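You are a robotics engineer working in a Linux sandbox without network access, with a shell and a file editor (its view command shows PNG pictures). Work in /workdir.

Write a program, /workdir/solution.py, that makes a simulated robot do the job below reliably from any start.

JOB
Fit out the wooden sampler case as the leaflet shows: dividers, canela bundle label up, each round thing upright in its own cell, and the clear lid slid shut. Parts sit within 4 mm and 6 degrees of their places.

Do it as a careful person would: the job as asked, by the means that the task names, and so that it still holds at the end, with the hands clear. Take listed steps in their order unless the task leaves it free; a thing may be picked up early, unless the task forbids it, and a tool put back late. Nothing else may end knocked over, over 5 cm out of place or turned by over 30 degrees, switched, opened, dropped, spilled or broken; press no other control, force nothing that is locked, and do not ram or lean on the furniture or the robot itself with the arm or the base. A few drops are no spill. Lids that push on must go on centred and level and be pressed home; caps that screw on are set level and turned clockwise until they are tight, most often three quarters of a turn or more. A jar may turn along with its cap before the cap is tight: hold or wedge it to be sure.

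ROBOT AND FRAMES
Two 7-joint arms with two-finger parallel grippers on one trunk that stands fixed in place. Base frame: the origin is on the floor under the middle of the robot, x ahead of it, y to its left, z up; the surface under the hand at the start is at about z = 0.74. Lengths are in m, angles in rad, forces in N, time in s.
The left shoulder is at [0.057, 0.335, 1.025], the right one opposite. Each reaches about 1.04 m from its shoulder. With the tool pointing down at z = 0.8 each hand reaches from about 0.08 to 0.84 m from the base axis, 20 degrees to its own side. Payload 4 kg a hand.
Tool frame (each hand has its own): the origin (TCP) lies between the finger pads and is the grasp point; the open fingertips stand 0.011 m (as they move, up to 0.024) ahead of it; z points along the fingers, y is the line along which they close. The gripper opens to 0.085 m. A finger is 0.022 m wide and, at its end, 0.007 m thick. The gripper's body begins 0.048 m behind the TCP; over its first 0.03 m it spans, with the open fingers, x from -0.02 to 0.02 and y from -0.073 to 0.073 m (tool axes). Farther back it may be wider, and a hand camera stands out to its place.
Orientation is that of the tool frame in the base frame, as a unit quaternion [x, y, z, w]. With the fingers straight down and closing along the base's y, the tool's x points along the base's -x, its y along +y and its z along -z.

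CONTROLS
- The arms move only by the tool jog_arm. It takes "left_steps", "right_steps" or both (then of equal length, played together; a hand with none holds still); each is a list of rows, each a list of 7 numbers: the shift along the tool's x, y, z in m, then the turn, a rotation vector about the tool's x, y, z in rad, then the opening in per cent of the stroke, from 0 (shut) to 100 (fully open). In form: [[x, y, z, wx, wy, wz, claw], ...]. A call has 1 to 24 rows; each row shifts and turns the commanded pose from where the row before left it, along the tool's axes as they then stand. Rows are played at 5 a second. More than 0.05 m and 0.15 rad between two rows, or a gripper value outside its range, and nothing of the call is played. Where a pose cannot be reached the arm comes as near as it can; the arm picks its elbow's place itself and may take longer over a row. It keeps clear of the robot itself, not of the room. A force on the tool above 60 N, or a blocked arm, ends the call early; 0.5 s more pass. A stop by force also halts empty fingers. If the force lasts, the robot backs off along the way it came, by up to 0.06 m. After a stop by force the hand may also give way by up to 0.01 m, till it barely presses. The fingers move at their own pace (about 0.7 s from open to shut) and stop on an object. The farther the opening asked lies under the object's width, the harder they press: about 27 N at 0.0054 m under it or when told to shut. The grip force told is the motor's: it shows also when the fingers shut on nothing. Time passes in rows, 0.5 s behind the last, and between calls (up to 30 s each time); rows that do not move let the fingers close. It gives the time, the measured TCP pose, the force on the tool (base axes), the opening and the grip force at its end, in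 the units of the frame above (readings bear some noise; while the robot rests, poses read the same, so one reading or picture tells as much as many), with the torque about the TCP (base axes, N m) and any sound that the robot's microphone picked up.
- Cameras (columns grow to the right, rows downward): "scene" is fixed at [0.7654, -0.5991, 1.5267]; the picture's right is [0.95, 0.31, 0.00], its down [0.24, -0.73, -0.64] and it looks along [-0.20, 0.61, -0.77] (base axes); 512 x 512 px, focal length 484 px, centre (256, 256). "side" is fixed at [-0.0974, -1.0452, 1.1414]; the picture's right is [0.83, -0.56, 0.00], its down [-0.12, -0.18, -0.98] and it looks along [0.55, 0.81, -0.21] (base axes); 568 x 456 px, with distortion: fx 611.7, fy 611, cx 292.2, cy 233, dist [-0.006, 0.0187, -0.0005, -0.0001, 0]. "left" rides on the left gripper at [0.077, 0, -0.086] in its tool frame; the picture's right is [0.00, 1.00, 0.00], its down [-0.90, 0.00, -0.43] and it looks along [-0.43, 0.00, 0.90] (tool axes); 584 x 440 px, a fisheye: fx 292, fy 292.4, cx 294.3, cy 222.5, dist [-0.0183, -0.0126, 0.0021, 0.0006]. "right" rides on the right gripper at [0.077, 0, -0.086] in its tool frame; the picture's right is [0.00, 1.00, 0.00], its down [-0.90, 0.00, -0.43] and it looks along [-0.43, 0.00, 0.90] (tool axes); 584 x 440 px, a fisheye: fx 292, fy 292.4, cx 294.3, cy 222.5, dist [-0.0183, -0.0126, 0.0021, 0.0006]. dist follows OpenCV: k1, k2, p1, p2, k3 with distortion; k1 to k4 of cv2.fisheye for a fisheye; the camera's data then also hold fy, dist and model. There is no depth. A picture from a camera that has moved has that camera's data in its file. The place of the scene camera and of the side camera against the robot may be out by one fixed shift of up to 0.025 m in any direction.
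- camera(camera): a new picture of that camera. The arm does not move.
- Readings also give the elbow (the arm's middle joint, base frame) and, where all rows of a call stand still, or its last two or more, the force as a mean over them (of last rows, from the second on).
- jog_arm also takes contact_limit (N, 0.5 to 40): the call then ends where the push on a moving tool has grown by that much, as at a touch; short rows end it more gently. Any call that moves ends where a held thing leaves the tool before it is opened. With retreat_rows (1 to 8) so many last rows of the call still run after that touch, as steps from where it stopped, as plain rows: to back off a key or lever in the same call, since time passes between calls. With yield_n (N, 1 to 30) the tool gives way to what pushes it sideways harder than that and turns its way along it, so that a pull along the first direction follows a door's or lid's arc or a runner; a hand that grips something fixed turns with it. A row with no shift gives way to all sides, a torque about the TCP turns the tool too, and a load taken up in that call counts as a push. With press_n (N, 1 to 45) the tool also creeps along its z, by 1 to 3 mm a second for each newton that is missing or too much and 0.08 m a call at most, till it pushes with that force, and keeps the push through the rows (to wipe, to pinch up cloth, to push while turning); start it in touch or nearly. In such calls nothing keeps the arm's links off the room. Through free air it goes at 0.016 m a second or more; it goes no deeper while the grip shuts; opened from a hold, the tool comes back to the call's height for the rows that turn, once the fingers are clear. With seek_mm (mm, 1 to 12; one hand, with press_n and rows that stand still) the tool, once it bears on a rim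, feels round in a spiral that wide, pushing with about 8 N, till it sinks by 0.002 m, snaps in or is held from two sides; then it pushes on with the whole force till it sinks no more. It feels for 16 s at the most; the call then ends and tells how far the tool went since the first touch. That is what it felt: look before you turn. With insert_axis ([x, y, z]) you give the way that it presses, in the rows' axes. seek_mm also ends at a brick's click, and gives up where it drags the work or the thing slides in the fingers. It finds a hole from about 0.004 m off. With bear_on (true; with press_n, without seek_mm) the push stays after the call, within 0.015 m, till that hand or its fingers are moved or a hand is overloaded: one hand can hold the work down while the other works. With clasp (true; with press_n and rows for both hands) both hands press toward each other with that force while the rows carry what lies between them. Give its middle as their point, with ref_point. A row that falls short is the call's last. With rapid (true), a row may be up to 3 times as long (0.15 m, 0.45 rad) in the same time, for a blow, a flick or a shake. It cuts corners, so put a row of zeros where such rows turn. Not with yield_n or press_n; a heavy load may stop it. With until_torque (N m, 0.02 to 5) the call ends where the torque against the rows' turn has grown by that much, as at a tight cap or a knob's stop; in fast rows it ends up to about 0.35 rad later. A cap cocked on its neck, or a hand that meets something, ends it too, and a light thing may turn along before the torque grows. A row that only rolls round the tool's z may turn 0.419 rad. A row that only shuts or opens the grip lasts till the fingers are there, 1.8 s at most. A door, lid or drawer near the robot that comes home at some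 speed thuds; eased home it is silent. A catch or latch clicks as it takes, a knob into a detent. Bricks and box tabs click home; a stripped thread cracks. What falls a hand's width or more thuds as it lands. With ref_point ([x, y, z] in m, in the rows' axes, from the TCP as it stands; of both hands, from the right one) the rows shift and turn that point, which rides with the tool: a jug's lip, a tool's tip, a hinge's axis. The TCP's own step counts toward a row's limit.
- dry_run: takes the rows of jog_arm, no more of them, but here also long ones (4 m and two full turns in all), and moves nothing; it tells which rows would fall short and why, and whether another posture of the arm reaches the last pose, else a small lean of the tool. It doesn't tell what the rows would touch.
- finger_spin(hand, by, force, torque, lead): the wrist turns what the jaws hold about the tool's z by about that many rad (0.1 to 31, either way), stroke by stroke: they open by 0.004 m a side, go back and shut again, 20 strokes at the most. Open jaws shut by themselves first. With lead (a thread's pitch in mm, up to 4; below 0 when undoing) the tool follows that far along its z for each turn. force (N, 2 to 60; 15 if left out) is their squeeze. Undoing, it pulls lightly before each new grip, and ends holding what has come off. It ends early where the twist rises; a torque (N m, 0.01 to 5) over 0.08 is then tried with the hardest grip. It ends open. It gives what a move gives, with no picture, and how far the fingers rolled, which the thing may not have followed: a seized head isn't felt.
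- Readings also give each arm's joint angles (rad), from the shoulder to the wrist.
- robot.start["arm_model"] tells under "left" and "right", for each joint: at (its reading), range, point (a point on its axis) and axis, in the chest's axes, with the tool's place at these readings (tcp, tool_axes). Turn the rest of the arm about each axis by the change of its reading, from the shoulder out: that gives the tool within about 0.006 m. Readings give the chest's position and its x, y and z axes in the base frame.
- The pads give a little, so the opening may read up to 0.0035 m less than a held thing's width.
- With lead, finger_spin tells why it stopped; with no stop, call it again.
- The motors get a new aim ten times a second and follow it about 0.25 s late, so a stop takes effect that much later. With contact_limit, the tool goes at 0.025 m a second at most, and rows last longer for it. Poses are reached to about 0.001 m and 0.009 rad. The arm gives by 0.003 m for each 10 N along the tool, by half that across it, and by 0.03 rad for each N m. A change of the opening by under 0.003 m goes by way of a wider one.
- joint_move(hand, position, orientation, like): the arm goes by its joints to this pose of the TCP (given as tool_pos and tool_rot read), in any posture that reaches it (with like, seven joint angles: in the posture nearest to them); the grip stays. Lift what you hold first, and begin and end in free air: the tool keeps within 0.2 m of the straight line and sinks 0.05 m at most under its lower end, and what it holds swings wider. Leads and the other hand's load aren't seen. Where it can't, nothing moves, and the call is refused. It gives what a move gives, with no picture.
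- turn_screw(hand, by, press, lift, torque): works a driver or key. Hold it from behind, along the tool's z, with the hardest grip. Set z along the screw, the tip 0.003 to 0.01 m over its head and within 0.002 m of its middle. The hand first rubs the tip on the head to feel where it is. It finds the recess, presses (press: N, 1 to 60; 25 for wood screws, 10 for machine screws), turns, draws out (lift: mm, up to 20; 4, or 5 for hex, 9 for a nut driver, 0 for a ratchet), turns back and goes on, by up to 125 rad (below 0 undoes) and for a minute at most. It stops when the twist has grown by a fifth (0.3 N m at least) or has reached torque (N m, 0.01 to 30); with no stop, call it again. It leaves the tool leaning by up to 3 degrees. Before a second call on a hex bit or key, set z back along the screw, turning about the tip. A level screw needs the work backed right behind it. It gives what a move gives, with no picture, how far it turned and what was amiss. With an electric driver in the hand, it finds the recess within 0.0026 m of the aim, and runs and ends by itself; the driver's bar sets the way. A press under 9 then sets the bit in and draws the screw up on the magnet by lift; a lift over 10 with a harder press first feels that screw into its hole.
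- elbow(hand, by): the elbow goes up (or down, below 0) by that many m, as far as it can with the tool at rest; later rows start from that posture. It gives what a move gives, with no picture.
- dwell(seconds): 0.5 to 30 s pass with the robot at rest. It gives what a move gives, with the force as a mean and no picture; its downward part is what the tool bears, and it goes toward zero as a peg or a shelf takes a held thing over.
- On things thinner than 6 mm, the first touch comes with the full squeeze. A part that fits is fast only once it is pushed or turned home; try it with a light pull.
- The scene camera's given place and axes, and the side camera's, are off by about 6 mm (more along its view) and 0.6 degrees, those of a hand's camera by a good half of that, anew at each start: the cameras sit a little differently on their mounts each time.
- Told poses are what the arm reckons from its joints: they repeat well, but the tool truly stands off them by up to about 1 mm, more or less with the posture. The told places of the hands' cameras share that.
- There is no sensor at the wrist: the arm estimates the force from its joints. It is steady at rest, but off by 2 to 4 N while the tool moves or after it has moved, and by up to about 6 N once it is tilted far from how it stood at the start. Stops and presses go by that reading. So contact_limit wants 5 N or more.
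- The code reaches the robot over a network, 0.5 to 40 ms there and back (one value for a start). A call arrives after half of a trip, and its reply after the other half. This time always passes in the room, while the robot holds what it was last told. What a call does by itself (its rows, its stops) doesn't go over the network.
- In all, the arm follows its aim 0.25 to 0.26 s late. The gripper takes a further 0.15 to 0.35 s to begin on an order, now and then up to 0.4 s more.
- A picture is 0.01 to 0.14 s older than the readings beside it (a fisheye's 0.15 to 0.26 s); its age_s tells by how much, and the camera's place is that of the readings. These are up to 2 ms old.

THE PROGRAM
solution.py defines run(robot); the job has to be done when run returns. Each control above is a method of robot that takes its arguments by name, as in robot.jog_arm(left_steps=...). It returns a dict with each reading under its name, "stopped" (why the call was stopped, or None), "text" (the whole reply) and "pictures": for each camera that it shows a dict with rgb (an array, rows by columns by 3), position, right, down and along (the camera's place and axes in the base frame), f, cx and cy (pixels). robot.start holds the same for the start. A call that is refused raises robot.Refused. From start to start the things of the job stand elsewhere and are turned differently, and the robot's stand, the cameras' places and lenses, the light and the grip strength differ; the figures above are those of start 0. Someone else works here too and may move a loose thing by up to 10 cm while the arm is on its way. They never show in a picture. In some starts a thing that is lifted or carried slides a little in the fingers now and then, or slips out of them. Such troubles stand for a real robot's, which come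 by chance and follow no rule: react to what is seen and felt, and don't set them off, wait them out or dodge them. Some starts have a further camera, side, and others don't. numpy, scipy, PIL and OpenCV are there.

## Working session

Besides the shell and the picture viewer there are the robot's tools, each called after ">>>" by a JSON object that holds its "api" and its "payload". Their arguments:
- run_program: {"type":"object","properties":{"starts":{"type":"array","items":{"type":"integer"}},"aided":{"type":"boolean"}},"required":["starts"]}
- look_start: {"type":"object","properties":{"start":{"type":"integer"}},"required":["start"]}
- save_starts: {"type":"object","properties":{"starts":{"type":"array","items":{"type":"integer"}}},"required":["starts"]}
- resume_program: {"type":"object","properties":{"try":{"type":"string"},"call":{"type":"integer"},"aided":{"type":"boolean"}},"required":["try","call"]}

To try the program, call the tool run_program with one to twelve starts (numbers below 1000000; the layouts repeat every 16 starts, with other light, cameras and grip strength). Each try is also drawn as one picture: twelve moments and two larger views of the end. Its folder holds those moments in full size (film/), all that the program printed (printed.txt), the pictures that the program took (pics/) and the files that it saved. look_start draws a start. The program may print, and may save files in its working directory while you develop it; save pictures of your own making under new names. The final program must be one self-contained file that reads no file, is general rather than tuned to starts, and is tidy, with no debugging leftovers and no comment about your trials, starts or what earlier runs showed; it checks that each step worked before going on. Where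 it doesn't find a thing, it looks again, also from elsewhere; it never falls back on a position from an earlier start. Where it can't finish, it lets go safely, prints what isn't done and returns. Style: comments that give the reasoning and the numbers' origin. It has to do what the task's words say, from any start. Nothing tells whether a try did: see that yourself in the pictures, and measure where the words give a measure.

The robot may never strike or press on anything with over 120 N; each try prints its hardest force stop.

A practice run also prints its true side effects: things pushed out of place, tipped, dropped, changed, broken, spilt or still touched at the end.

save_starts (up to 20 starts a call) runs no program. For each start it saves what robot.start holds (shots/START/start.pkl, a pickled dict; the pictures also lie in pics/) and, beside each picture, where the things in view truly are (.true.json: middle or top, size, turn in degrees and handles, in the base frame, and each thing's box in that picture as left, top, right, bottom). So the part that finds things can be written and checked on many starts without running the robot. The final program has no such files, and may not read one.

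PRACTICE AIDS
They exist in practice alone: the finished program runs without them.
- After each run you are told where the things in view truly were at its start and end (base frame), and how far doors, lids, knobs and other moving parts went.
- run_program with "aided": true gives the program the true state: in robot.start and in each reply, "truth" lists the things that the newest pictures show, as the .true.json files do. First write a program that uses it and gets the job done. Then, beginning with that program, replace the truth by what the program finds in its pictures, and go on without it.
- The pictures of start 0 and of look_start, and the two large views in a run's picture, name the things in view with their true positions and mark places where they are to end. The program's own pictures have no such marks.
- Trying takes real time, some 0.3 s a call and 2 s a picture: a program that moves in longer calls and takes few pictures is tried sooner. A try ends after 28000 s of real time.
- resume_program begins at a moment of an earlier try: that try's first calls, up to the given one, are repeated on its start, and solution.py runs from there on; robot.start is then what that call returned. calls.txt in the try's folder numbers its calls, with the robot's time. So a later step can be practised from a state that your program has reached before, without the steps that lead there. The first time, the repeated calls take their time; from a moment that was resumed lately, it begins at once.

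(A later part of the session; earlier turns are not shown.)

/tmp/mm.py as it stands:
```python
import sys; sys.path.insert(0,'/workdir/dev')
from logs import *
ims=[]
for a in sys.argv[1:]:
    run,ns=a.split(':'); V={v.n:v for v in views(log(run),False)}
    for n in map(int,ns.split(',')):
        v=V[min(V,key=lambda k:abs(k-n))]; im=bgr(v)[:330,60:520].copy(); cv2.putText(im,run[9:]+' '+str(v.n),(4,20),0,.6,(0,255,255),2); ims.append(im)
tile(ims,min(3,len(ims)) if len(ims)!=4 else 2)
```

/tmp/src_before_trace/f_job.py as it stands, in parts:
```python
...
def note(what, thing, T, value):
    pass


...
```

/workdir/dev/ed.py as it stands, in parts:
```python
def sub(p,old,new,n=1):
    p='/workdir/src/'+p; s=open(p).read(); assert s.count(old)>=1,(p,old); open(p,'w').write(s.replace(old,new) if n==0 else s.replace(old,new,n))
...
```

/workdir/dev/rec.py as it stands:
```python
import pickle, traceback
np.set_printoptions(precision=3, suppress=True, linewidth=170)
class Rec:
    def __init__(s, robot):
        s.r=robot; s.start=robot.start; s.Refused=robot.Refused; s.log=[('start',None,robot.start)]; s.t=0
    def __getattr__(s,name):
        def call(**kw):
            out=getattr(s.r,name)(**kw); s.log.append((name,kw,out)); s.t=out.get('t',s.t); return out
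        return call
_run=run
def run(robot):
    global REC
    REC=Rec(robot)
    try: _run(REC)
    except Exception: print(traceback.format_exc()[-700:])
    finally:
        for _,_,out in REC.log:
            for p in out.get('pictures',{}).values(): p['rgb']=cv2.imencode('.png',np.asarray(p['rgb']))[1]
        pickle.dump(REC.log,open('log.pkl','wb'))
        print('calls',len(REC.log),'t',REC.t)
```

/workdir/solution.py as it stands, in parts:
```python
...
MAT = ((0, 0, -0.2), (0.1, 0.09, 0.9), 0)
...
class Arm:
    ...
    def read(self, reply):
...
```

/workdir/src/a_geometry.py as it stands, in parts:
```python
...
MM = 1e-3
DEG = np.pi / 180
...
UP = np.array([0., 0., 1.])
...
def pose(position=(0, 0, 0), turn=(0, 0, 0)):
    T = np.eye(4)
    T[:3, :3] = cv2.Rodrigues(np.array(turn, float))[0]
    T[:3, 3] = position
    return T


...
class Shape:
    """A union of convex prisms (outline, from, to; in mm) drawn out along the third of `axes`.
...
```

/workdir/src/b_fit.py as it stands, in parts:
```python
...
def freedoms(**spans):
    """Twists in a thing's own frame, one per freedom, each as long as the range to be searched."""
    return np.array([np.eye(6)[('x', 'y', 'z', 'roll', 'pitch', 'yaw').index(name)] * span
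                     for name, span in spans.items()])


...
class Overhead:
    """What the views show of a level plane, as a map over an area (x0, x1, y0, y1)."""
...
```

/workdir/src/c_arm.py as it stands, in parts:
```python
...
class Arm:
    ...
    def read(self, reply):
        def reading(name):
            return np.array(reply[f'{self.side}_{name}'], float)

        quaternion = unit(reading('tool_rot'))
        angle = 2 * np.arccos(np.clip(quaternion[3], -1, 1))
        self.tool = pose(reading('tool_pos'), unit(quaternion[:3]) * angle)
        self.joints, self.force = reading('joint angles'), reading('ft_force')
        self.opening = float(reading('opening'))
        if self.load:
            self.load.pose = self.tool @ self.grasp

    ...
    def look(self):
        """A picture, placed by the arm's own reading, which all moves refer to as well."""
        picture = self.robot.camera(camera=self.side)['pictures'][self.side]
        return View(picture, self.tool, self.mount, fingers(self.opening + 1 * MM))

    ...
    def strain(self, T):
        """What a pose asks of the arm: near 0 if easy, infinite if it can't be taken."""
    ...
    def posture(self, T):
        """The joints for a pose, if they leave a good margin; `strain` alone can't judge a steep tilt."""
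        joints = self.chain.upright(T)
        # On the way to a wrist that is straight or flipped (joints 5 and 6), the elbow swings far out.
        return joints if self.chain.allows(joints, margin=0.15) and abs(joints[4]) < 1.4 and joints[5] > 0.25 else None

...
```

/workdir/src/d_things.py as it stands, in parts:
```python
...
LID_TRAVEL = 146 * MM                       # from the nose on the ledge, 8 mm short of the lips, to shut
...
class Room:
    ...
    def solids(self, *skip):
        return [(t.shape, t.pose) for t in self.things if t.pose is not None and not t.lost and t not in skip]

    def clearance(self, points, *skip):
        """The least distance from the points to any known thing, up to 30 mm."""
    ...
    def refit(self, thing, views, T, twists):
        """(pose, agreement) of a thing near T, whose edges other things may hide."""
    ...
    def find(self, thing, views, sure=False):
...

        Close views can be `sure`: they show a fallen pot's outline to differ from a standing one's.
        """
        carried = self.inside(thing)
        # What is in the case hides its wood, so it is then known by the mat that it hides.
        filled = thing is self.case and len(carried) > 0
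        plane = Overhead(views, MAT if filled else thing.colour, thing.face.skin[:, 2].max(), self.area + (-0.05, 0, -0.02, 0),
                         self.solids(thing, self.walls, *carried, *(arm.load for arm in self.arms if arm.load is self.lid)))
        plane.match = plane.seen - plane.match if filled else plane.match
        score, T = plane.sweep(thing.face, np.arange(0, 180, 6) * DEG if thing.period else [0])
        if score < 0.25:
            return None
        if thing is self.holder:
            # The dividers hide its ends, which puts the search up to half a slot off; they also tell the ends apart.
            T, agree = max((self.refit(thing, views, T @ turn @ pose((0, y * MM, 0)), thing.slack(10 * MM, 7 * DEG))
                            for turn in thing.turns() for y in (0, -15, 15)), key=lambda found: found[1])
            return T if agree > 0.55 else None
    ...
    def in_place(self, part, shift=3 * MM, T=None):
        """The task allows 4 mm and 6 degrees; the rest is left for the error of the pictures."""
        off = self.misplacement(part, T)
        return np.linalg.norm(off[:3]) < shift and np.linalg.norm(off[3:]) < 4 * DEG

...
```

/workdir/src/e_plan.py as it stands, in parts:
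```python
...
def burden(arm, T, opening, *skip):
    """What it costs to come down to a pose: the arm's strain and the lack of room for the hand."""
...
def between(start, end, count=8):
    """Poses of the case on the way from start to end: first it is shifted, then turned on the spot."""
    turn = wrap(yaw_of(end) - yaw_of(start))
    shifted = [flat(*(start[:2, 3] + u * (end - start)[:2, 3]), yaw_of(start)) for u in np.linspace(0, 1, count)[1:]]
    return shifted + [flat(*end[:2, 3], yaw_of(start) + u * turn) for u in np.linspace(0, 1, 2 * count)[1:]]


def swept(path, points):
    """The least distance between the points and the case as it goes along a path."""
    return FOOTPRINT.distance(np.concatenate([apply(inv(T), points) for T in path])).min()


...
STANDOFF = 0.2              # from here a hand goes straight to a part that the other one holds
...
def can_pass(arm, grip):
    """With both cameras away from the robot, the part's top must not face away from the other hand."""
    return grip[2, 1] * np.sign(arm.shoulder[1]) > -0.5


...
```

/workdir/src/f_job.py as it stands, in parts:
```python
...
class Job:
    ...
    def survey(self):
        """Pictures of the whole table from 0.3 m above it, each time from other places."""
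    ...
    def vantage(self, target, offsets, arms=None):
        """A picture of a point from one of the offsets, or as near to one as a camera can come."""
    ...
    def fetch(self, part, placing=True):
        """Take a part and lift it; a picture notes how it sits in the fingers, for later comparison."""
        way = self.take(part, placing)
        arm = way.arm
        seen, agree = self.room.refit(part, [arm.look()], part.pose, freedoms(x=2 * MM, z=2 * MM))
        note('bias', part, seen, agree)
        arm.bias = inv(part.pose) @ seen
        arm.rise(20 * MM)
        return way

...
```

```bash
cd /workdir/dev; python3 /tmp/mm.py 030_start134:544,546,575,577,579; sed -n '/^575 located/,/^603/p' ../runs/030_start134/notes.txt | cut -c1-150
```

```text
575 located  clay burner  0.000 d[  0.0   0.0   0.0   0.0   0.0   0.0] err[  2.4   3.8   0.0] yaw  -18 tilt 0/0
577 watch    clay burner  1.000 d[ -3.4  -3.5   0.0   0.0   0.0   0.0] err[ -1.0   0.3   0.0] yaw  -18 tilt 0/0
581 bias     clay burner  0.796 d[ -1.6   0.0  -1.1   0.0   0.0   0.0] err[ -0.5   0.0  -1.1] yaw   42 tilt 0/0
584 watch    case         0.989 d[ -0.4   0.1   0.0   0.0   0.0  -0.1] err[ -0.2   0.2   0.0] yaw    0 tilt 0/0
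584 load0.84 clay burner  0.897 d[ -1.3   0.0  -1.3  -0.0   0.0   0.0] err[ -0.8   0.3  -1.1] yaw   42 tilt 0/0
587 watch    case         0.995 d[ -0.1   0.1   0.0   0.0   0.0  -0.0] err[ -0.3   0.3   0.0] yaw    0 tilt 0/0
587 load0.86 clay burner  0.936 d[ -1.4   0.0  -1.3  -0.0  -0.0   0.0] err[ -0.6   0.3  -1.3] yaw   42 tilt 0/0
591 watch    case         0.976 d[  0.3   0.2   0.0   0.0   0.0  -0.1] err[ -0.0   0.5   0.0] yaw    0 tilt 0/0
591 watch    clay burner  1.000 d[ -0.8   0.5   0.0   0.0   0.0   0.0] err[  0.3   0.2   0.0] yaw   43 tilt 0/0
    == clay burner  off [ 0.3 -0.6  0. ] tilt 0 t 1243
594 watch    pino tub     1.000 d[ -0.4   1.0   0.0   0.0   0.0   0.0] err[  0.1   0.1   0.5] yaw    4 tilt 0/0
598 bias     pino tub     0.936 d[ -3.9   0.0  -2.5   0.0   0.0   0.0] err[ -3.8  -0.3  -2.0] yaw  -26 tilt 0/0
602 SETBACK the pino tub DROPPED 104
604 watch    case         0.999 d[ -0.2   0.0   0.0   0.0   0.0   0.3] err[ -0.3   0.5   0.0] yaw    0 tilt 0/0
606 trace    pino tub     0.503 d[ 32.0  12.6 -26.0  26.7 -88.7  64.8] err[  0.6  -0.7  -0.1] yaw  -13 tilt 81/84
610 trace    pino tub     0.441 d[ -0.1   0.3   0.3  -0.1  -0.9  -0.6] err[  0.1  -0.3   0.2] yaw  -12 tilt 81/85
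610 located  pino tub     0.000 d[  0.0   0.0   0.0   0.0   0.0   0.0] err[  0.1  -0.3   0.2] yaw  -12 tilt 81/85
625 still    pino tub     1.000 d[ -3.0   1.4   0.0   0.0   0.0   0.0] err[ -0.1   0.1   0.5] yaw   21 tilt 0/0
627 watch    pino tub     1.000 d[  0.6  -0.4   0.0   0.0   0.0   0.0] err[  0.4  -0.3   0.5] yaw   21 tilt 0/0
631 bias     pino tub     0.895 d[ -2.0   0.0  -1.6   0.0   0.0   0.0] err[ -1.7   0.1  -2.1] yaw   36 tilt 0/0
634 watch    case         0.994 d[  0.2   0.2   0.0   0.0   0.0  -0.1] err[ -0.1   0.7   0.0] yaw    0 tilt 0/0
634 load0.81 pino tub     0.803 d[ -2.1   0.0  -1.5   0.0   0.0  -0.0] err[ -2.4  -0.0  -1.3] yaw   36 tilt 0/0
640 watch    case         0.998 d[  0.0   0.0   0.0   0.0   0.0  -0.2] err[ -0.0   0.8   0.0] yaw    0 tilt 0/0
640 load0.91 pino tub     0.934 d[ -2.2  -0.0  -1.6  -0.0  -0.0  -0.0] err[ -2.2  -0.0  -1.9] yaw   37 tilt 1/0
644 watch    case         0.993 d[ -0.0  -0.1   0.0   0.0   0.0   0.0] err[ -0.0   0.6   0.0] yaw    0 tilt 0/0
644 watch    pino tub     1.000 d[  0.2  -1.2   0.0   0.0   0.0   0.0] err[  0.6   0.2   0.5] yaw   37 tilt 0/0
    == pino tub     off [-0.1  2.6 -0.5] tilt 0 t 1360
646 watch    case         0.987 d[ -0.2  -0.5   0.0   0.0   0.0   0.1] err[ -0.3   0.1   0.0] yaw    0 tilt 0/0
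646 watch    canela bundl 0.931 d[ -0.8  -0.2   0.0   0.0   0.0   0.0] err[ -0.5   0.3   0.0] yaw    0 tilt 0/0
646 watch    case         0.987 d[ -0.0   0.0   0.0   0.0   0.0   0.0] err[ -0.3   0.1   0.0] yaw    0 tilt 0/0
646 watch    copal tin    1.000 d[ -1.3  -0.5   0.0   0.0   0.0   0.0] err[  0.0  -0.3   0.5] yaw  -44 tilt 0/0
646 watch    case         0.987 d[  0.0   0.0   0.0   0.0   0.0  -0.0] err[ -0.3   0.1   0.0] yaw    0 tilt 0/0
646 watch    mirra tin    1.000 d[  0.3   0.3   0.0   0.0   0.0   0.0] err[ -0.3   0.1   0.5] yaw   35 tilt 0/0
646 watch    case         0.987 d[ -0.0  -0.0   0.0   0.0   0.0   0.0] err[ -0.3   0.1   0.0] yaw    0 tilt 0/0
646 watch    rosa tin     1.000 d[ -0.3  -0.0   0.0   0.0   0.0   0.0] err[ -0.4   0.6   0.5] yaw    9 tilt 0/0
646 watch    case         0.987 d[  0.0   0.0   0.0   0.0   0.0  -0.0] err[ -0.3   0.1   0.0] yaw    0 tilt 0/0
646 watch    champa tub   1.000 d[ -1.0  -0.4   0.0   0.0   0.0   0.0] err[  0.2   0.2   0.5] yaw   22 tilt 0/0
646 watch    case         0.987 d[ -0.0   0.0   0.0   0.0   0.0   0.0] err[ -0.3   0.1   0.0] yaw    0 tilt 0/0
646 watch    clay burner  1.000 d[ -0.3   0.0   0.0   0.0   0.0   0.0] err[ -0.2   0.6   0.0] yaw   43 tilt 0/0
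646 watch    case         0.987 d[  0.0  -0.0   0.0   0.0   0.0   0.0] err[ -0.3   0.1   0.0] yaw    0 tilt 0/0
646 watch    pino tub     1.000 d[ -0.4  -0.0   0.0   0.0   0.0   0.0] err[  0.0   0.5   0.5] yaw   37 tilt 0/0
648 watch    lid          0.972 d[  0.0  -0.3   0.0   0.0   0.0   0.1] err[  0.4   0.7   0.2] yaw    0 tilt 0/0
652 bias     lid          0.957 d[  0.5  -0.0  -1.2   0.0   0.0   0.0] err[  0.8   0.9  -0.7] yaw    0 tilt 0/0
656 SETBACK the lid DROPPED 29
660 trace    lid          0.424 d[  8.2   0.3 -25.3   9.7  -3.1 -179.5] err[  0.9 143.0  -4.1] yaw    0 tilt 4/6
664 trace    lid          0.475 d[ -0.5 -11.5  12.8 -93.2   0.0  -2.8] err[ -1.5  68.8  69.1] yaw   -1 tilt 4/91
690 trace    lid          0.454 d[  3.3  -6.9  44.4 -41.0  -3.1  -1.1] err[  1.6   9.6 -66.8] yaw   -0 tilt 4/41
690 trace    lid          0.568 d[  6.7  -9.8 -16.6 -97.5   9.8   7.4] err[  2.9  84.8 -71.7] yaw   -2 tilt 4/98
695 trace    lid          0.547 d[ -0.6  -5.3  20.7 -24.1 -177.8  -7.0] err[ -1.3  75.1  69.9] yaw   -1 tilt 4/87
695 located  lid          0.000 d[  0.0   0.0   0.0   0.0   0.0   0.0] err[  1.3   0.4  -4.9] yaw   -1 tilt 4/6
709 still    lid          0.967 d[  0.5   0.7   0.0   0.0   0.0   0.2] err[ -0.9   1.5   0.2] yaw    0 tilt 0/0
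711 watch    case         0.997 d[  0.4   0.5   0.0   0.0   0.0  -0.1] err[  0.1   0.7   0.0] yaw    0 tilt 0/0
711 watch    canela bundl 0.931 d[  0.2  -0.0   0.0   0.0   0.0   0.0] err[  0.1   0.8   0.0] yaw    0 tilt 0/0
711 watch    case         0.997 d[ -0.0  -0.0   0.0   0.0   0.0  -0.0] err[  0.1   0.7   0.0] yaw    0 tilt 0/0
711 watch    copal tin    1.000 d[ -0.1  -0.0   0.0   0.0   0.0   0.0] err[  0.1  -1.0   0.5] yaw  -44 tilt 0/0
711 watch    case         0.997 d[  0.0   0.0   0.0   0.0   0.0   0.0] err[  0.1   0.7   0.0] yaw    0 tilt 0/0
711 watch    mirra tin    1.000 d[  0.1   0.0   0.0   0.0   0.0   0.0] err[  0.4   0.1   0.5] yaw   35 tilt 0/0
711 watch    case         0.997 d[ -0.0  -0.0   0.0   0.0   0.0  -0.0] err[  0.1   0.7   0.0] yaw    0 tilt 0/0
711 watch    rosa tin     1.000 d[  0.2  -0.0   0.0   0.0   0.0   0.0] err[ -0.3  -0.0   0.5] yaw    9 tilt 0/0
711 watch    case         0.997 d[  0.0  -0.0   0.0   0.0   0.0   0.0] err[  0.1   0.7   0.0] yaw    0 tilt 0/0
711 watch    champa tub   1.000 d[  0.1  -0.1   0.0   0.0   0.0   0.0] err[  1.0   0.2   0.5] yaw   22 tilt 0/0
711 watch    case         0.997 d[  0.0   0.0   0.0   0.0   0.0  -0.0] err[  0.1   0.7   0.0] yaw    0 tilt 0/0
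711 watch    clay burner  1.000 d[  0.2  -0.1   0.0   0.0   0.0   0.0] err[  0.3  -0.0   0.0] yaw   43 tilt 0/0
711 watch    case         0.997 d[ -0.0  -0.0   0.0   0.0   0.0  -0.0] err[  0.1   0.7   0.0] yaw    0 tilt 0/0
711 watch    pino tub     1.000 d[  0.2  -0.1   0.0   0.0   0.0   0.0] err[  0.5  -0.1   0.5] yaw   37 tilt 0/0
713 watch    lid          0.911 d[  0.3  -0.4   0.0   0.0   0.0  -0.6] err[  0.1   1.1   0.2] yaw   -0 tilt 0/0
718 bias     lid          0.917 d[  0.1  -0.0  -0.6   0.0   0.0   0.0] err[  0.9   1.0  -0.4] yaw   -0 tilt 0/0
721 watch    case         0.779 d[  0.2  -0.6   0.0   0.0   0.0   0.0] err[  0.3   0.0   0.0] yaw    0 tilt 0/0
721 load0.95 lid          0.946 d[  0.0   0.0  -0.1  -0.0   0.0   0.0] err[  0.6   0.7   0.1] yaw    0 tilt 0/0
723 load0.88 lid          0.882 d[ -0.1   0.0   0.2   0.0  -0.0   0.0] err[  1.0   0.5   0.4] yaw    0 tilt 4/4
731 load0.89 lid          0.891 d[ -0.1   0.0   0.1  -0.0   0.0   0.0] err[  0.4   0.6   0.6] yaw    0 tilt 0/0
734 pushed   lid          0.000 d[  0.0   0.0   0.0   0.0   0.0   0.0]
734 load0.90 lid          0.903 d[  0.0   0.0  -0.1   0.0  -0.0   0.0] err[  0.5   0.6  -0.2] yaw    0 tilt 0/0
734 watch    case         0.744 d[  0.1  -0.7   0.0   0.0   0.0  -0.1] err[  0.3   0.3   0.0] yaw    0 tilt 0/0
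736 pushed   lid          0.000 d[  0.0   0.0   0.0   0.0   0.0   0.0]
736 load0.90 lid          0.916 d[  0.0  -0.0  -0.1  -0.0  -0.0   0.0] err[  0.6   0.7   0.4] yaw    0 tilt 0/0
736 watch    case         0.785 d[ -0.4   0.2   0.0   0.0   0.0  -0.0] err[ -0.1   0.5   0.0] yaw    0 tilt 0/0
738 pushed   lid          0.000 d[  0.0   0.0   0.0   0.0   0.0   0.0]
738 load0.96 lid          0.960 d[  0.1   0.0  -0.3  -0.0  -0.0   0.0] err[  0.0   1.0   0.5] yaw    0 tilt 0/0
738 watch    case         0.808 d[ -0.0  -0.2   0.0   0.0   0.0  -0.1] err[ -0.1   0.3   0.0] yaw    0 tilt 0/0
743 watch    case         0.890 d[ -0.3  -0.0   0.0   0.0   0.0  -0.1] err[ -0.5   0.3   0.0] yaw    0 tilt 0/0
743 watch    lid          0.863 d[  0.0   0.5   0.0   0.0   0.0  -0.1] err[  0.4   0.8   0.2] yaw   -0 tilt 0/0
749 felt     lid          0.000 d[  0.0   0.0   0.0   0.0   0.0   0.0]
    == lid          off [-0.7 -0.1 -0.2] tilt 0 t 1561
```

View /tmp/m.png

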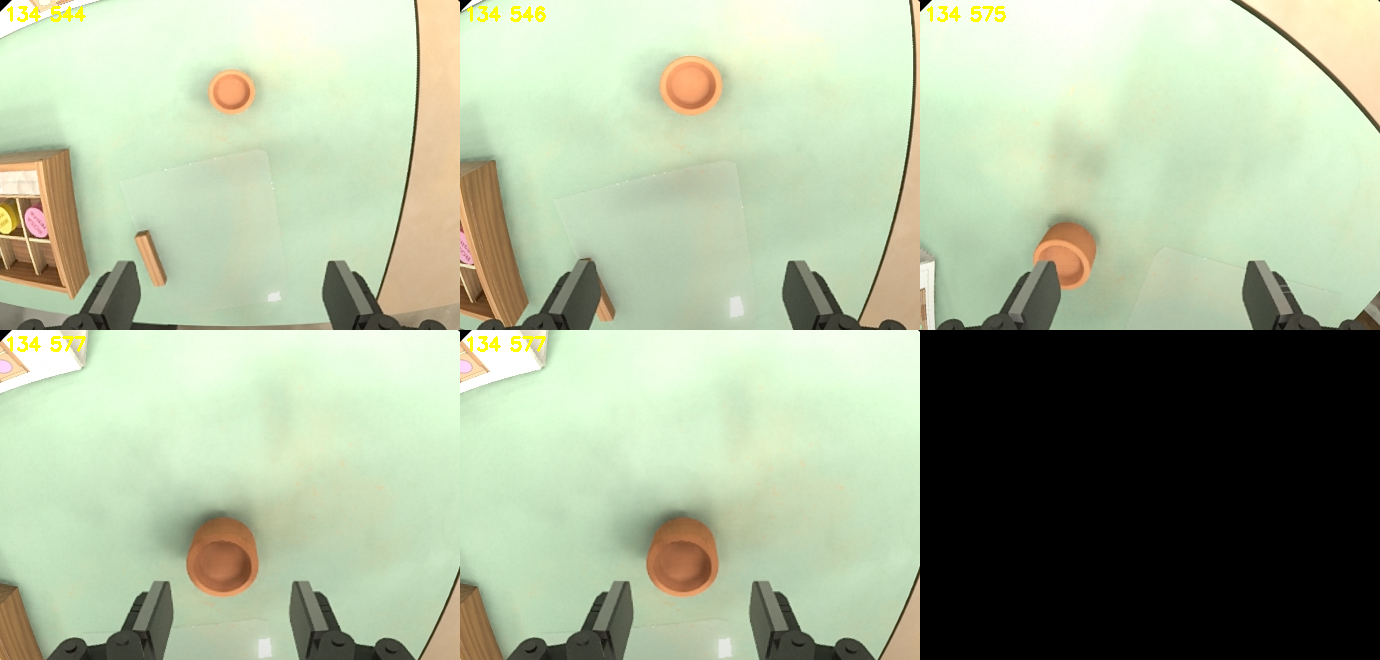

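```bash
cd /workdir/dev; cat build.py; python3 build.py; cat > /tmp/lint.py <<'EOF'
import ast,re,collections
src=open('/workdir/solution.py').read(); tree=ast.parse(src)
# unused locals
for f in ast.walk(tree):
    if isinstance(f,ast.FunctionDef):
        st={n.id for n in ast.walk(f) if isinstance(n,ast.Name) and isinstance(n.ctx,ast.Store)}|{a.arg for a in f.args.args}
        ld={n.id for n in ast.walk(f) if isinstance(n,ast.Name) and isinstance(n.ctx,ast.Load)}
        u=st-ld-{'_','self'}
        if u: print('unused',f.name,f.lineno,u)
names=collections.Counter(re.findall(r'[A-Za-z_]\w*',src))
for n in ast.walk(tree):
    if isinstance(n,(ast.FunctionDef,ast.ClassDef)) and names[n.name]<2: print('never used',n.name)
    if isinstance(n,(ast.Import,ast.ImportFrom)):
        for a in n.names:
            if names[(a.asname or a.name)]<2: print('import',a.name)
    if isinstance(n,ast.Attribute) and isinstance(n.ctx,ast.Store) and names[n.attr]<2: print('attr',n.attr)
for n in tree.body:
    if isinstance(n,ast.Assign):
        for t in ast.walk(n):
            if isinstance(t,ast.Name) and isinstance(t.ctx,ast.Store) and names[t.id]<2: print('const',t.id)
import builtins
defined={n.id for n in ast.walk(tree) if isinstance(n,ast.Name) and isinstance(n.ctx,ast.Store)}|{n.name for n in ast.walk(tree) if isinstance(n,(ast.FunctionDef,ast.ClassDef))}|{n.arg for n in ast.walk(tree) if isinstance(n,ast.arg)}|{(a.asname or a.name) for n in ast.walk(tree) if isinstance(n,(ast.Import,ast.ImportFrom)) for a in n.names}|set(dir(builtins))|{n.name for n in ast.walk(tree) if isinstance(n,ast.ExceptHandler)}
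print('undefined',{n.id for n in ast.walk(tree) if isinstance(n,ast.Name)}-defined)
L=src.split('\n'); print(len(L),'lines; >120:',sum(len(l)>120 for l in L),'>130:',sum(len(l)>130 for l in L))
for i,l in enumerate(L):
    if len(l)>126: print(i+1,len(l),l.strip()[:60])
EOF
python3 /tmp/lint.py; grep -n -i "truth\|trial\|debug\|REC\b\|note(\|say(\|start [0-9]" ../solution.py; sed -n 1,45p ../solution.py
```

```text
"""build.py [main.py]: concatenates src/*.py (+ a dev main and the recorder) into solution.py"""
import sys,glob,re
final=len(sys.argv)<2
s=''.join(open(f).read() for f in sorted(glob.glob('/workdir/src/*.py')))
if final:
    s=re.sub(r'(?m)^ *(note|say)\(.*\n','',s)
else:
    s=s.replace("print(f'Setback: {trouble}.')\n            say('   at', len(REC.log))","print(f'Setback: {trouble}.', len(REC.log))")
    s+='\n\nsay=print\n'
    for f in sys.argv[1:]: s+='\n\n'+open(f).read()
    s+='\n\n'+open('/workdir/dev/rec.py').read()
compile(s,'solution.py','exec')
open('/workdir/solution.py','w').write(s)
unused fetch 1929 {'agree'}
attr force
undefined set()
2367 lines; >120: 40 >130: 13
583 139 seeds.append(view.on_plane(view.rays(self.random.choice(pixe
835 130 misses = sum(np.linalg.norm((T - goal)[:2, 3]) < 0.03 and np
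1126 131 pot('clay burner', 40, 30, (0.8, -0.28, -0.55), (0, -48.5), 
1130 129 self.lid = Thing('lid', Shape([handle, box(-96, 96, -7.5, 15
1193 127 plane = Overhead(views, MAT if filled else thing.colour, thi
1239 131 return prior + (part.sign.evidence(views, U, part.colour, se
1564 134 spots = sorted(itertools.product(np.arange(*room.area[:2], 0
1565 127 key=lambda spot: np.linalg.norm(spot[:2] - part.centre[:2]) 
1574 136 tools.append(hand_pose(apply(spot, part.shape.middle), np.ar
1577 141 and all(burden(arm, lifted(T, 5 * MM), arm.width + SPARE, pa
1588 132 sides = [(np.array([-np.sin(a), np.cos(a), 0]), part.hold.wi
1598 138 for depth, tilt in itertools.product(np.array([23, 18, 13, 9
1640 128 tips = part.body.middle + (held - np.copysign(50 * MM, held)
1646 139 options.append((giver.strain(T @ grip) + taker.strain(T @ ta
1648 129 tools = [(arm, T @ tool @ pose((0, 0, -back))) for back in (
1653 131 if np.linalg.norm(np.r_[forearms[0], forearms[2]][:, None] -
1664 128 shifts = [s for s in shifts if all(room.clearance(skin + 2 *
1720 133 arms, offsets, ((0, 0), (0.05, 0.02), (0.1, 0.05), (0.2, 0.0
1724 132 options.append((3 * astray ** 2 + 20 * back + 2 * tilt + 0.5
1761 135 return [(views, *room.refit(case, views, case.pose @ pose(tu
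2265 127 arm.move(pose(room.case.pose[:3, 1] * (room.misplacement(roo
import contextlib
import functools
import itertools

import cv2
import numpy as np
from scipy.optimize import least_squares
from scipy.spatial import ConvexHull
from scipy.spatial.transform import Rotation

MM = 1e-3
DEG = np.pi / 180
TABLE = 0.74                # height of the work surface, from the task
UP = np.array([0., 0., 1.])


# ---------------------------------------------------------------- poses (4 x 4 matrices)

def pose(position=(0, 0, 0), turn=(0, 0, 0)):
    T = np.eye(4)
    T[:3, :3] = cv2.Rodrigues(np.array(turn, float))[0]
    T[:3, 3] = position
    return T


def flat(x, y, yaw=0.0, z=TABLE):
    return pose((x, y, z), (0, 0, yaw))


def nudge(twist):
    return pose(twist[:3], twist[3:])


def stacked(turns, point, places):
    """An array of poses with these turns, which put a point of the thing at these places."""
    poses = np.tile(np.eye(4), (len(places), 1, 1))
    poses[:, :3, :3], poses[:, :3, 3] = turns.as_matrix(), places - turns.apply(point)
    return poses


def inv(T):
    out = np.eye(4)
    out[:3, :3] = T[:3, :3].T
    out[:3, 3] = -T[:3, 3] @ T[:3, :3]
    return out
```

```bash
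cd /workdir/src; awk 'length>120 && !/^ *(note|say)\(/ {print FILENAME":"FNR":"$0}' *.py; sed -n 1,40p c_arm.py
```

```text
b_fit.py:130:            usable = view.free(masked) * np.any([outside(view.on_plane(rays, TABLE + z), area) < 0 for z in (0, 0.07)], 0)
b_fit.py:153:                    x, y = unit(view.project(points + MM * np.einsum('nij,nj->ni', poses[i, :3, :3], along[k])) - pixels).T
b_fit.py:199:                seeds.append(view.on_plane(view.rays(self.random.choice(pixels, 20000)), TABLE + self.random.uniform(0, 0.06, (20000, 1))))
c_arm.py:244:        misses = sum(np.linalg.norm((T - goal)[:2, 3]) < 0.03 and np.abs((T - goal)[:3, :3]).max() < 0.15 for goal in self.missed)
d_things.py:40:                               for o, k, offset, weight in edges] + [x[:12] / np.tile(np.repeat([3 * MM, 0.3 * DEG], 3), 2)])
d_things.py:189:        stripes = Sign([(x, y, 0) for x in range(-70, 71, 10) for y in (-10.5, -4, 4, 10.5)], -UP, False, 0.2, (1, -1, -1, 1))
d_things.py:200:                     pot('champa tub', 36, 37, (-0.22, -0.17, 0.3), (-63.3, -48.5), spread=(0.08, 0.08, 0.35), gloss=0.1),
d_things.py:201:                     pot('clay burner', 40, 30, (0.8, -0.28, -0.55), (0, -48.5), spread=(0.09, 0.09, 0.6), gloss=0.1, hollow=True),
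d_things.py:205:        self.lid = Thing('lid', Shape([handle, box(-96, 96, -7.5, 150.5, 0, 2.5)]), ((0.52, -0.14, -0.3), (0.13, 0.13, 0.55), 0),
d_things.py:268:        plane = Overhead(views, MAT if filled else thing.colour, thing.face.skin[:, 2].max(), self.area + (-0.05, 0, -0.02, 0),
d_things.py:269:                         self.solids(thing, self.walls, *carried, *(arm.load for arm in self.arms if arm.load is self.lid)))
d_things.py:297:        area = np.clip(part.centre[[0, 0, 1, 1]] + reach * np.array([-1, 1, -1, 1]), area[[0, 0, 2, 2]], area[[1, 1, 3, 3]])
d_things.py:315:            return prior + (part.sign.evidence(views, U, part.colour, self.solids(part, self.walls, self.lid)) if part.sign else 0)
d_things.py:366:        return abs(x) < 6 * MM and y < LID_TRAVEL - 8 * MM and -7.5 * MM < z < 12 * MM and np.linalg.norm(turn) < 10 * DEG
e_plan.py:89:    for arm, azimuth, tilt in itertools.product(room.arms, yaw_of(room.case.pose) + np.radians(range(0, 360, 15)), TILTS):
e_plan.py:133:    things = [t for t in room.things if t.pose is not None and t not in (room.case, room.walls, *room.inside(room.case))]
e_plan.py:136:            if swept(path, skin) < min(12 * MM, swept([room.case.pose], skin) - 3 * MM) or swept(path[-1:], skin) < 8 * MM]
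e_plan.py:232:    spots = sorted(itertools.product(np.arange(*room.area[:2], 0.025), np.arange(*room.area[2:], 0.025), np.arange(-5, 7) * 30 * DEG),
e_plan.py:233:                   key=lambda spot: np.linalg.norm(spot[:2] - part.centre[:2]) + 0.1 * abs(spot[2]) + 2 * brink(room, spot[0]))
e_plan.py:242:            tools.append(hand_pose(apply(spot, part.shape.middle), np.arctan2(spot[1, 2], spot[0, 2]), -45 * DEG) @ pose((0, 0, -0.02)))
e_plan.py:245:                and all(burden(arm, lifted(T, 5 * MM), arm.width + SPARE, part) < ease + 0.5 and arm.posture(T) is not None for T in tools)):
e_plan.py:256:    sides = [(np.array([-np.sin(a), np.cos(a), 0]), part.hold.width) for a in np.radians(range(0, 360, 180 if part.period else 15))]
e_plan.py:266:        for depth, tilt in itertools.product(np.array([23, 18, 13, 9, 6, 3.5]) * MM, np.radians([0, 15, -15, 30, -30, 45, -45, 57, -57])):
e_plan.py:289:            way_in = np.concatenate([apply(T @ pose((0, 0, -back)), fingers(width + spare).skin) for back in (0, 0.02, 0.04)])
e_plan.py:294:                    cost = extra + burden(arm, T, width + spare, part) + 6 * bool(part.period and not can_pass(arm, grip))
e_plan.py:308:    tips = part.body.middle + (held - np.copysign(50 * MM, held), 0, 0) + approach * (min(part.hold.depth, extent) - extent / 2)
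e_plan.py:311:    for lean, x, y, yaw in itertools.product(np.radians([45, 30, 60]), (0.12, 0.2), (-0.1, 0, 0.1), np.radians([0, -30, 30])):
e_plan.py:314:        options.append((giver.strain(T @ grip) + taker.strain(T @ take) + abs(lean - np.pi / 4) + abs(yaw) + 30 * brink(room, T[0, 3]), T))
e_plan.py:316:        tools = [(arm, T @ tool @ pose((0, 0, -back))) for back in (0, STANDOFF) for arm, tool in ((giver, grip), (taker, take))]
e_plan.py:321:                if np.linalg.norm(np.r_[forearms[0], forearms[2]][:, None] - np.r_[forearms[1], forearms[3]], axis=2).min() > 0.25:
e_plan.py:332:    shifts = [s for s in shifts if all(room.clearance(skin + 2 * MM * UP + u * s, part) > now - 1 * MM for u in (0.25, 0.5, 1))]
e_plan.py:340:        point = max(points, key=lambda p: min(room.clearance(p + np.array([0 * shift, shift]) + 8 * MM * UP, part), 20 * MM))
f_job.py:45:                arms, offsets, ((0, 0), (0.05, 0.02), (0.1, 0.05), (0.2, 0.05)), np.radians(range(0, 360, 30)), np.radians([0, 20])):
f_job.py:49:            options.append((3 * astray ** 2 + 20 * back + 2 * tilt + 0.5 * np.linalg.norm(arm.lack(T)[:3]) + arm.strain(T), arm, T))
f_job.py:62:            views = [self.vantage(thing.centre, [(0, aside, 0.3)])] if self.right.load or self.left.load else self.survey()
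f_job.py:86:            return [(views, *room.refit(case, views, case.pose @ pose(turn=a * UP), case.slack(12 * MM, 4 * DEG))) for a in (0, np.pi)]
f_job.py:89:            views = [self.vantage(case.centre, [(0, 0, 0.19) + side * case.pose[:3, 1] for side in (-0.06, 0.06)], [arm])]
f_job.py:603:            arm.move(pose(room.case.pose[:3, 1] * (room.misplacement(room.lid)[1] - LID_TRAVEL - 5 * MM)) @ arm.aim, pace=0.15)
f_job.py:643:                    self.set_pot if part in room.pots else self.set_long if part in room.dividers[:2] else self.set_short)
f_job.py:655:        elif part in (room.bundle, *room.pots) and part.upright and room.in_place(part, 19 * MM) and abs(off[2]) < 2 * MM:


# ---------------------------------------------------------------- the hand

STROKE = 85 * MM
EMPTY = 1.5 * MM                            # the thinnest part reads 4 mm, shut fingers read 0
STEP = np.repeat([1 * MM, 0.5 * DEG], 3)    # the arm follows its aim in steps of this size, in base axes


def fingertip(opening):
    """How far the tips stand ahead of the TCP: they swing on 57.5 mm links, 11 mm open to 24 mm shut."""
    return np.sqrt((57.5 * MM) ** 2 - (37 * MM - (STROKE - opening) / 2) ** 2) - 33 * MM


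@functools.lru_cache(None)
def finger_shape(opening_mm):
    """Pads, finger backs and linkage: sizes from the task and from side views of the gripper."""
    inner, tip = opening_mm / 2, fingertip(opening_mm * MM) / MM
    prisms = [box(-31, 31, -40, 40, -100, -66), box(-20, 20, -inner - 8, inner + 8, -70, -58)]
    for s in (-1, 1):
        prisms += [box(-11, 11, s * inner, s * (inner + 7.5), tip - 38, tip),
                   box(-7.5, 7.5, s * inner, s * (inner + 13.5), tip - 38, tip - 6.5),
                   box(-20, 20, s * inner, s * (inner + 16), -70, tip - 38),
                   box(-20, 20, s * (0.6 * inner + 1), s * (inner + 16), -70, tip - 50),
                   box(-15, 15, s * inner, s * max(inner + 32, 50), -95, tip - 44)]
    return Shape(prisms, step=5)


def fingers(opening):
    return finger_shape(int(round(np.clip(opening, 0, STROKE) / MM)))


# What lies behind the fingers: wrist, wrist joint, plug box, camera and camera bracket.
WRIST = Shape([drum(45, -265, -95, 12), drum(62, -350, -265, 12), box(-64, 0, -25, 25, -125, -82),
               box(0, 103, -24, 24, -135, -76), box(0, 92, -46, 46, -165, -135)], step=25)
# The open pads as the camera sees them; two boxes stand in for their rounded tips.
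OPEN_PADS = Shape([box(-half, half, s * 42.75, s * 49.6, -26, tip)
                   for s in (-1, 1) for half, tip in ((11, 7.5), (8, 10.8))], step=1.2,
                  trusted=lambda p: (p[:, 2] > 7.4) | ((np.abs(p[:, 1]) < 43) & (p[:, 2] > -22)))
```

```bash
cd /workdir/dev; cat > /tmp/e8.py <<'EOF'
import sys,ast,glob; sys.path.insert(0,'/workdir/dev')
from ed import *
sub('f_job.py','''        seen, agree = self.room.refit(part, [arm.look()], part.pose, freedoms(x=2 * MM, z=2 * MM))
        note('bias', part, seen, agree)
''','''        seen = self.room.refit(part, [arm.look()], part.pose, freedoms(x=2 * MM, z=2 * MM))[0]
''')
sub('c_arm.py',"self.joints, self.force = reading('joint angles'), reading('ft_force')\n        self.opening = float(reading('opening'))","self.joints, self.opening = reading('joint angles'), float(reading('opening'))")
def dump(): return ast.dump(ast.parse(''.join(open(f).read() for f in sorted(glob.glob('/workdir/src/*.py')))))
before=dump()
def brk(f,left,right):
    """break between left and right, aligning with the innermost open bracket"""
    p='/workdir/src/'+f; L=open(p).read().split('\n')
    hits=[i for i,l in enumerate(L) if left+' '+right in l and len(l)>120]; assert len(hits)==1,(f,left,right,hits)
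    i=hits[0]; k=L[i].index(left+' '+right)+len(left)
    j=i
    while True:
        text='\n'.join(L[j:i]+[L[i][:k]]); stack=[]; col=0; ok=True
        for ch in text:
            if ch=='\n': col=0; continue
            if ch in '([{': stack.append(col)
            elif ch in ')]}':
                if not stack: ok=False; break
                stack.pop()
            col+=1
        if ok and stack: break
        j-=1; assert i-j<4,(f,left)
    L[i:i+1]=[L[i][:k],' '*(stack[-1]+1)+L[i][k+1:]]
    open(p,'w').write('\n'.join(L))
brk('b_fit.py','area) < 0','for z in (0, 0.07)')
brk('b_fit.py','along[k]))','- pixels).T')
brk('b_fit.py','20000)),','TABLE + self')
brk('c_arm.py','< 0.15','for goal in self.missed')
sub('d_things.py','in edges] + [x[:12] / np.tile','in edges]\n                              + [x[:12] / np.tile')
brk('d_things.py','10.5)],','-UP, False')
brk('d_things.py','(-63.3, -48.5),','spread=')
brk('d_things.py','(0, -48.5),','spread=')
sub('d_things.py',"0, 2.5)]), ((0.52, -0.14, -0.3), (0.13, 0.13, 0.55), 0),\n                         handle, Shape([handle], bevel=2, step=2), place=(0, -75.5, 46, 0), period=2 * np.pi,\n                         hold=","0, 2.5)]),\n                         ((0.52, -0.14, -0.3), (0.13, 0.13, 0.55), 0), handle, Shape([handle], bevel=2, step=2),\n                         place=(0, -75.5, 46, 0), period=2 * np.pi, hold=")
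brk('d_things.py','[1, 1, 3, 3]'[:0]+'np.array([-1, 1, -1, 1]),','area[[0, 0, 2, 2]]')
brk('d_things.py','self.lid))','if part.sign else 0')
sub('d_things.py','return abs(x) < 6 * MM and y < LID_TRAVEL - 8 * MM and -7.5 * MM < z < 12 * MM and np.linalg.norm(turn) < 10 * DEG','return (abs(x) < 6 * MM and y < LID_TRAVEL - 8 * MM and -7.5 * MM < z < 12 * MM\n                and np.linalg.norm(turn) < 10 * DEG)')
brk('e_plan.py','15)),','TILTS):')
brk('e_plan.py','room.things','if t.pose is not None and t not in')
sub('e_plan.py','- 3 * MM) or swept(path[-1:], skin) < 8 * MM]','- 3 * MM)\n            or swept(path[-1:], skin) < 8 * MM]')
brk('e_plan.py','np.arange(*room.area[2:], 0.025),','np.arange(-5, 7)')
sub('e_plan.py','0.1 * abs(spot[2]) + 2 * brink','0.1 * abs(spot[2])\n                   + 2 * brink')
brk('e_plan.py','-45 * DEG)','@ pose((0, 0, -0.02))')
brk('e_plan.py','< ease + 0.5','and arm.posture(T)')
brk('e_plan.py','part.hold.width)','for a in np.radians(range(0, 360, 180')
brk('e_plan.py','3.5]) * MM,','np.radians([0, 15')
brk('e_plan.py','spare).skin)','for back in (0, 0.02, 0.04)')
sub('e_plan.py','cost = extra + burden(arm, T, width + spare, part) + 6 * bool(part.period and not can_pass(arm, grip))','cost = (extra + burden(arm, T, width + spare, part)\n                            + 6 * bool(part.period and not can_pass(arm, grip)))')
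sub('e_plan.py','tips = part.body.middle + (held - np.copysign(50 * MM, held), 0, 0) + approach * (min(part.hold.depth, extent) - extent / 2)','tips = (part.body.middle + (held - np.copysign(50 * MM, held), 0, 0)\n            + approach * (min(part.hold.depth, extent) - extent / 2))')
brk('e_plan.py','(-0.1, 0, 0.1),','np.radians([0, -30, 30])')
brk('e_plan.py','+ abs(yaw)','+ 30 * brink')
brk('e_plan.py','-back)))','for back in (0, STANDOFF)')
brk('e_plan.py','forearms[3]],','axis=2)')
brk('e_plan.py','for s in shifts','if all(room.clearance(skin')
brk('f_job.py','(0.2, 0.05)),','np.radians(range(0, 360, 30))') if 0 else sub('f_job.py','(0.2, 0.05)), np.radians(range','(0.2, 0.05)),\n                np.radians(range')
brk('f_job.py','[:3])','+ arm.strain(T), arm, T')
sub('f_job.py','views = [self.vantage(thing.centre, [(0, aside, 0.3)])] if self.right.load or self.left.load else self.survey()','views = ([self.vantage(thing.centre, [(0, aside, 0.3)])] if self.right.load or self.left.load\n                     else self.survey())')
brk('f_job.py','4 * DEG)))','for a in (0, np.pi)')
brk('f_job.py','case.pose[:3, 1]','for side in (-0.06, 0.06)')
brk('f_job.py','5 * MM)) @ arm.aim,','pace=0.15')
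sub('f_job.py','self.set_pot if part in room.pots else self.set_long if part in room.dividers[:2] else self.set_short)','self.set_pot if part in room.pots else\n                    self.set_long if part in room.dividers[:2] else self.set_short)')
sub('f_job.py','elif part in (room.bundle, *room.pots) and part.upright and room.in_place(part, 19 * MM) and abs(off[2]) < 2 * MM:','elif (part in (room.bundle, *room.pots) and part.upright and room.in_place(part, 19 * MM)\n              and abs(off[2]) < 2 * MM):')
assert dump()==before
sub('e_plan.py','''        point = max(points, key=lambda p: min(room.clearance(p + np.array([0 * shift, shift]) + 8 * MM * UP, part), 20 * MM))
''','''        ends = np.array([0 * shift, shift]) + 8 * MM * UP
        point = max(points, key=lambda point: min(room.clearance(point + ends, part), 20 * MM))
''')
between('d_things.py','        plane = Overhead(views, MAT if filled','        plane.match = plane.seen - plane.match if filled','''        # A lid in the hand is clear, and hides nothing.
        known = self.solids(thing, self.walls, *carried, *(arm.load for arm in self.arms if arm.load is self.lid))
        plane = Overhead(views, MAT if filled else thing.colour, thing.face.skin[:, 2].max(),
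                         self.area + (-0.05, 0, -0.02, 0), known)
''')
sub('a_geometry.py','import contextlib\n','''"""Fits out the sampler case in the leaflet's order: bundle, dividers, round things, lid.

Everything is found with the two hand cameras, by fitting the parts' measured shapes to the edges and
colours in the pictures. Each part is looked at before it is taken, while it is carried and after it
has been set in; the dividers and the lid are also checked by touch. A step that fails raises a
Setback, after which the hands are freed, whatever is lost is searched for, and the work goes on from
how things lie then. Lengths are in m unless they are marked as mm.
"""
import contextlib
''')
EOF
cp -r ../src /tmp/src_backup; python3 /tmp/e8.py && python3 build.py && python3 /tmp/lint.py; awk 'length>120 {print FNR":"$0}' ../solution.py; grep -n "\.force" *.py ../src/*.py | head -3; sed -n 55,175p ../solution.py
```

```text
undefined set()
2413 lines; >120: 0 >130: 0
m_lid.py:9:    print('down',arm.descend(goal(0,0.0007)),arm.force); arm.look()
m_lid.py:11:        print('push',d,arm.press(case.pose[:3,1]*d,pace=0.1),arm.force); arm.look()

def apply(T, points):
    return np.asarray(points) @ T[:3, :3].T + T[:3, 3]


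def turn_of(R):
    """Rotation vector of a rotation matrix; exact also for the tiniest turns."""
    sine = np.array([R[2, 1] - R[1, 2], R[0, 2] - R[2, 0], R[1, 0] - R[0, 1]]) / 2
    if np.trace(R[:3, :3]) > 2.9999:
        return sine
    return cv2.Rodrigues(np.ascontiguousarray(R[:3, :3]))[0].ravel()


def twist_of(T):
    return np.r_[T[:3, 3], turn_of(T)]


def yaw_of(T):
    return np.arctan2(T[1, 0], T[0, 0])


def wrap(angle, period=2 * np.pi):
    return (angle + period / 2) % period - period / 2


def unit(v):
    return v / np.maximum(np.linalg.norm(v, axis=-1, keepdims=True), 1e-12)


def lifted(T, height):
    return pose(height * UP) @ T


# ---------------------------------------------------------------- shapes

def box(x0, x1, y0, y1, z0, z1):
    (x0, x1), (y0, y1) = sorted((x0, x1)), sorted((y0, y1))
    return [(x0, y0), (x1, y0), (x1, y1), (x0, y1)], z0, z1


def drum(radius, z0, z1, sides=28):
    angles = np.arange(sides) * 2 * np.pi / sides
    return np.c_[np.cos(angles), np.sin(angles)] * radius / np.cos(np.pi / sides), z0, z1


class Shape:
    """A union of convex prisms (outline, from, to; in mm) drawn out along the third of `axes`.

    One description serves three ends: clearance, lines of sight and the edges a camera sees.
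    With `limbs`, the lines along a round side count as edges where they form the outline.
    """

    def __init__(self, prisms, bevel=0.0, step=4, least=1, axes=np.eye(3), limbs=False, trusted=lambda points: True):
        self.bevel = bevel * MM
        self.planes, self.parts, edges = [], [], []
        for outline, z0, z1 in prisms:
            skin = []
            corners = np.array(outline, float)
            ahead = np.roll(corners, -1, 0)
            if np.sum(corners[:, 0] * ahead[:, 1] - corners[:, 1] * ahead[:, 0]) < 0:
                corners = corners[::-1]
            corners = np.c_[corners, np.zeros(len(corners))]
            sides = np.roll(corners, -1, 0) - corners
            normals = unit(np.cross(sides, UP))
            self.planes.append((np.r_[normals, [UP, -UP]] @ axes,
                                np.r_[np.sum(normals * corners, 1), z1, -z0] * MM))
            for i, (corner, side) in enumerate(zip(corners, sides)):
                lines = [(corner + z1 * UP, side, UP), (corner + z0 * UP, side, -UP)]
                if limbs or normals[i] @ normals[i - 1] < 0.7:
                    lines.append((corner + z0 * UP, (z1 - z0) * UP, normals[i - 1]))
                for origin, run, other in lines:
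                    count = max(least, int(np.ceil(np.linalg.norm(run) / step)))
                    edges += [(origin + run * (k + 0.5) / count, normals[i], other) for k in range(count)]
                    skin += [origin + run * k / count for k in range(count)]
            self.parts.append(np.array(skin) @ axes * MM)
        points, first, second = np.array(edges).transpose(1, 0, 2) @ axes
        # An edge counts only where it can be trusted to show, and not where two prisms meet.
        real = np.ones(len(points), bool) & trusted(points)
        points = points * MM
        for a, b in ((first, second), (second, first)):
            for along in (-1, 1):
                real &= self.distance(points + 0.1 * MM * (a + along * b)) > 0
        self.edges = points[real], first[real], second[real]
        self.skin = np.concatenate(self.parts)
        self.middle = (self.skin.min(0) + self.skin.max(0)) / 2
        self.radius = np.linalg.norm(self.skin - self.middle, axis=1).max()

    def facets(self, count=120):
        """Points spread evenly over a convex shape's surface, and their outward normals."""
        hull = ConvexHull(self.skin)
        corners = self.skin[hull.simplices]
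        areas = np.linalg.norm(np.cross(corners[:, 1] - corners[:, 0], corners[:, 2] - corners[:, 0]), axis=1)
        k = np.searchsorted(np.cumsum(areas), (np.arange(count) + 0.5) / count * areas.sum())
        shares = np.random.default_rng(0).dirichlet((1, 1, 1), count)
        return np.einsum('ij,ijk->ik', shares, corners[k]), hull.equations[k, :3]

    def distance(self, points):
        """Distance from the surface (below 0 inside); near corners it errs on the safe side."""
        return np.min([(points @ A.T - b).max(-1) for A, b in self.planes], 0)

    def depth(self, point, direction):
        """How far it is from a point inside a single prism to its surface."""
        A, b = self.planes[0]
        return np.min((b - A @ point) / np.maximum(A @ direction, 1e-6))

    def entry(self, eye, rays, grow=0.0):
        """After how many of its lengths each ray enters the shape, grown by so much; infinite if it misses."""
        first = np.full(len(rays), np.inf)
        for A, b in self.planes:
            rate = rays @ A.T
            rate[np.abs(rate) < 1e-12] = 1e-12
            t = (b + grow - A @ eye) / rate
            enter = np.where(rate < 0, t, 0).max(1)
            leave = np.where(rate > 0, t, np.inf).min(1)
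            first = np.where(enter < np.minimum(leave, first), enter, first)
        return first

    def blocks(self, eye, points, grow=0.0):
        """Whether the shape stands between the eye and each point."""
        return self.entry(eye, points - eye, grow) < 1
```

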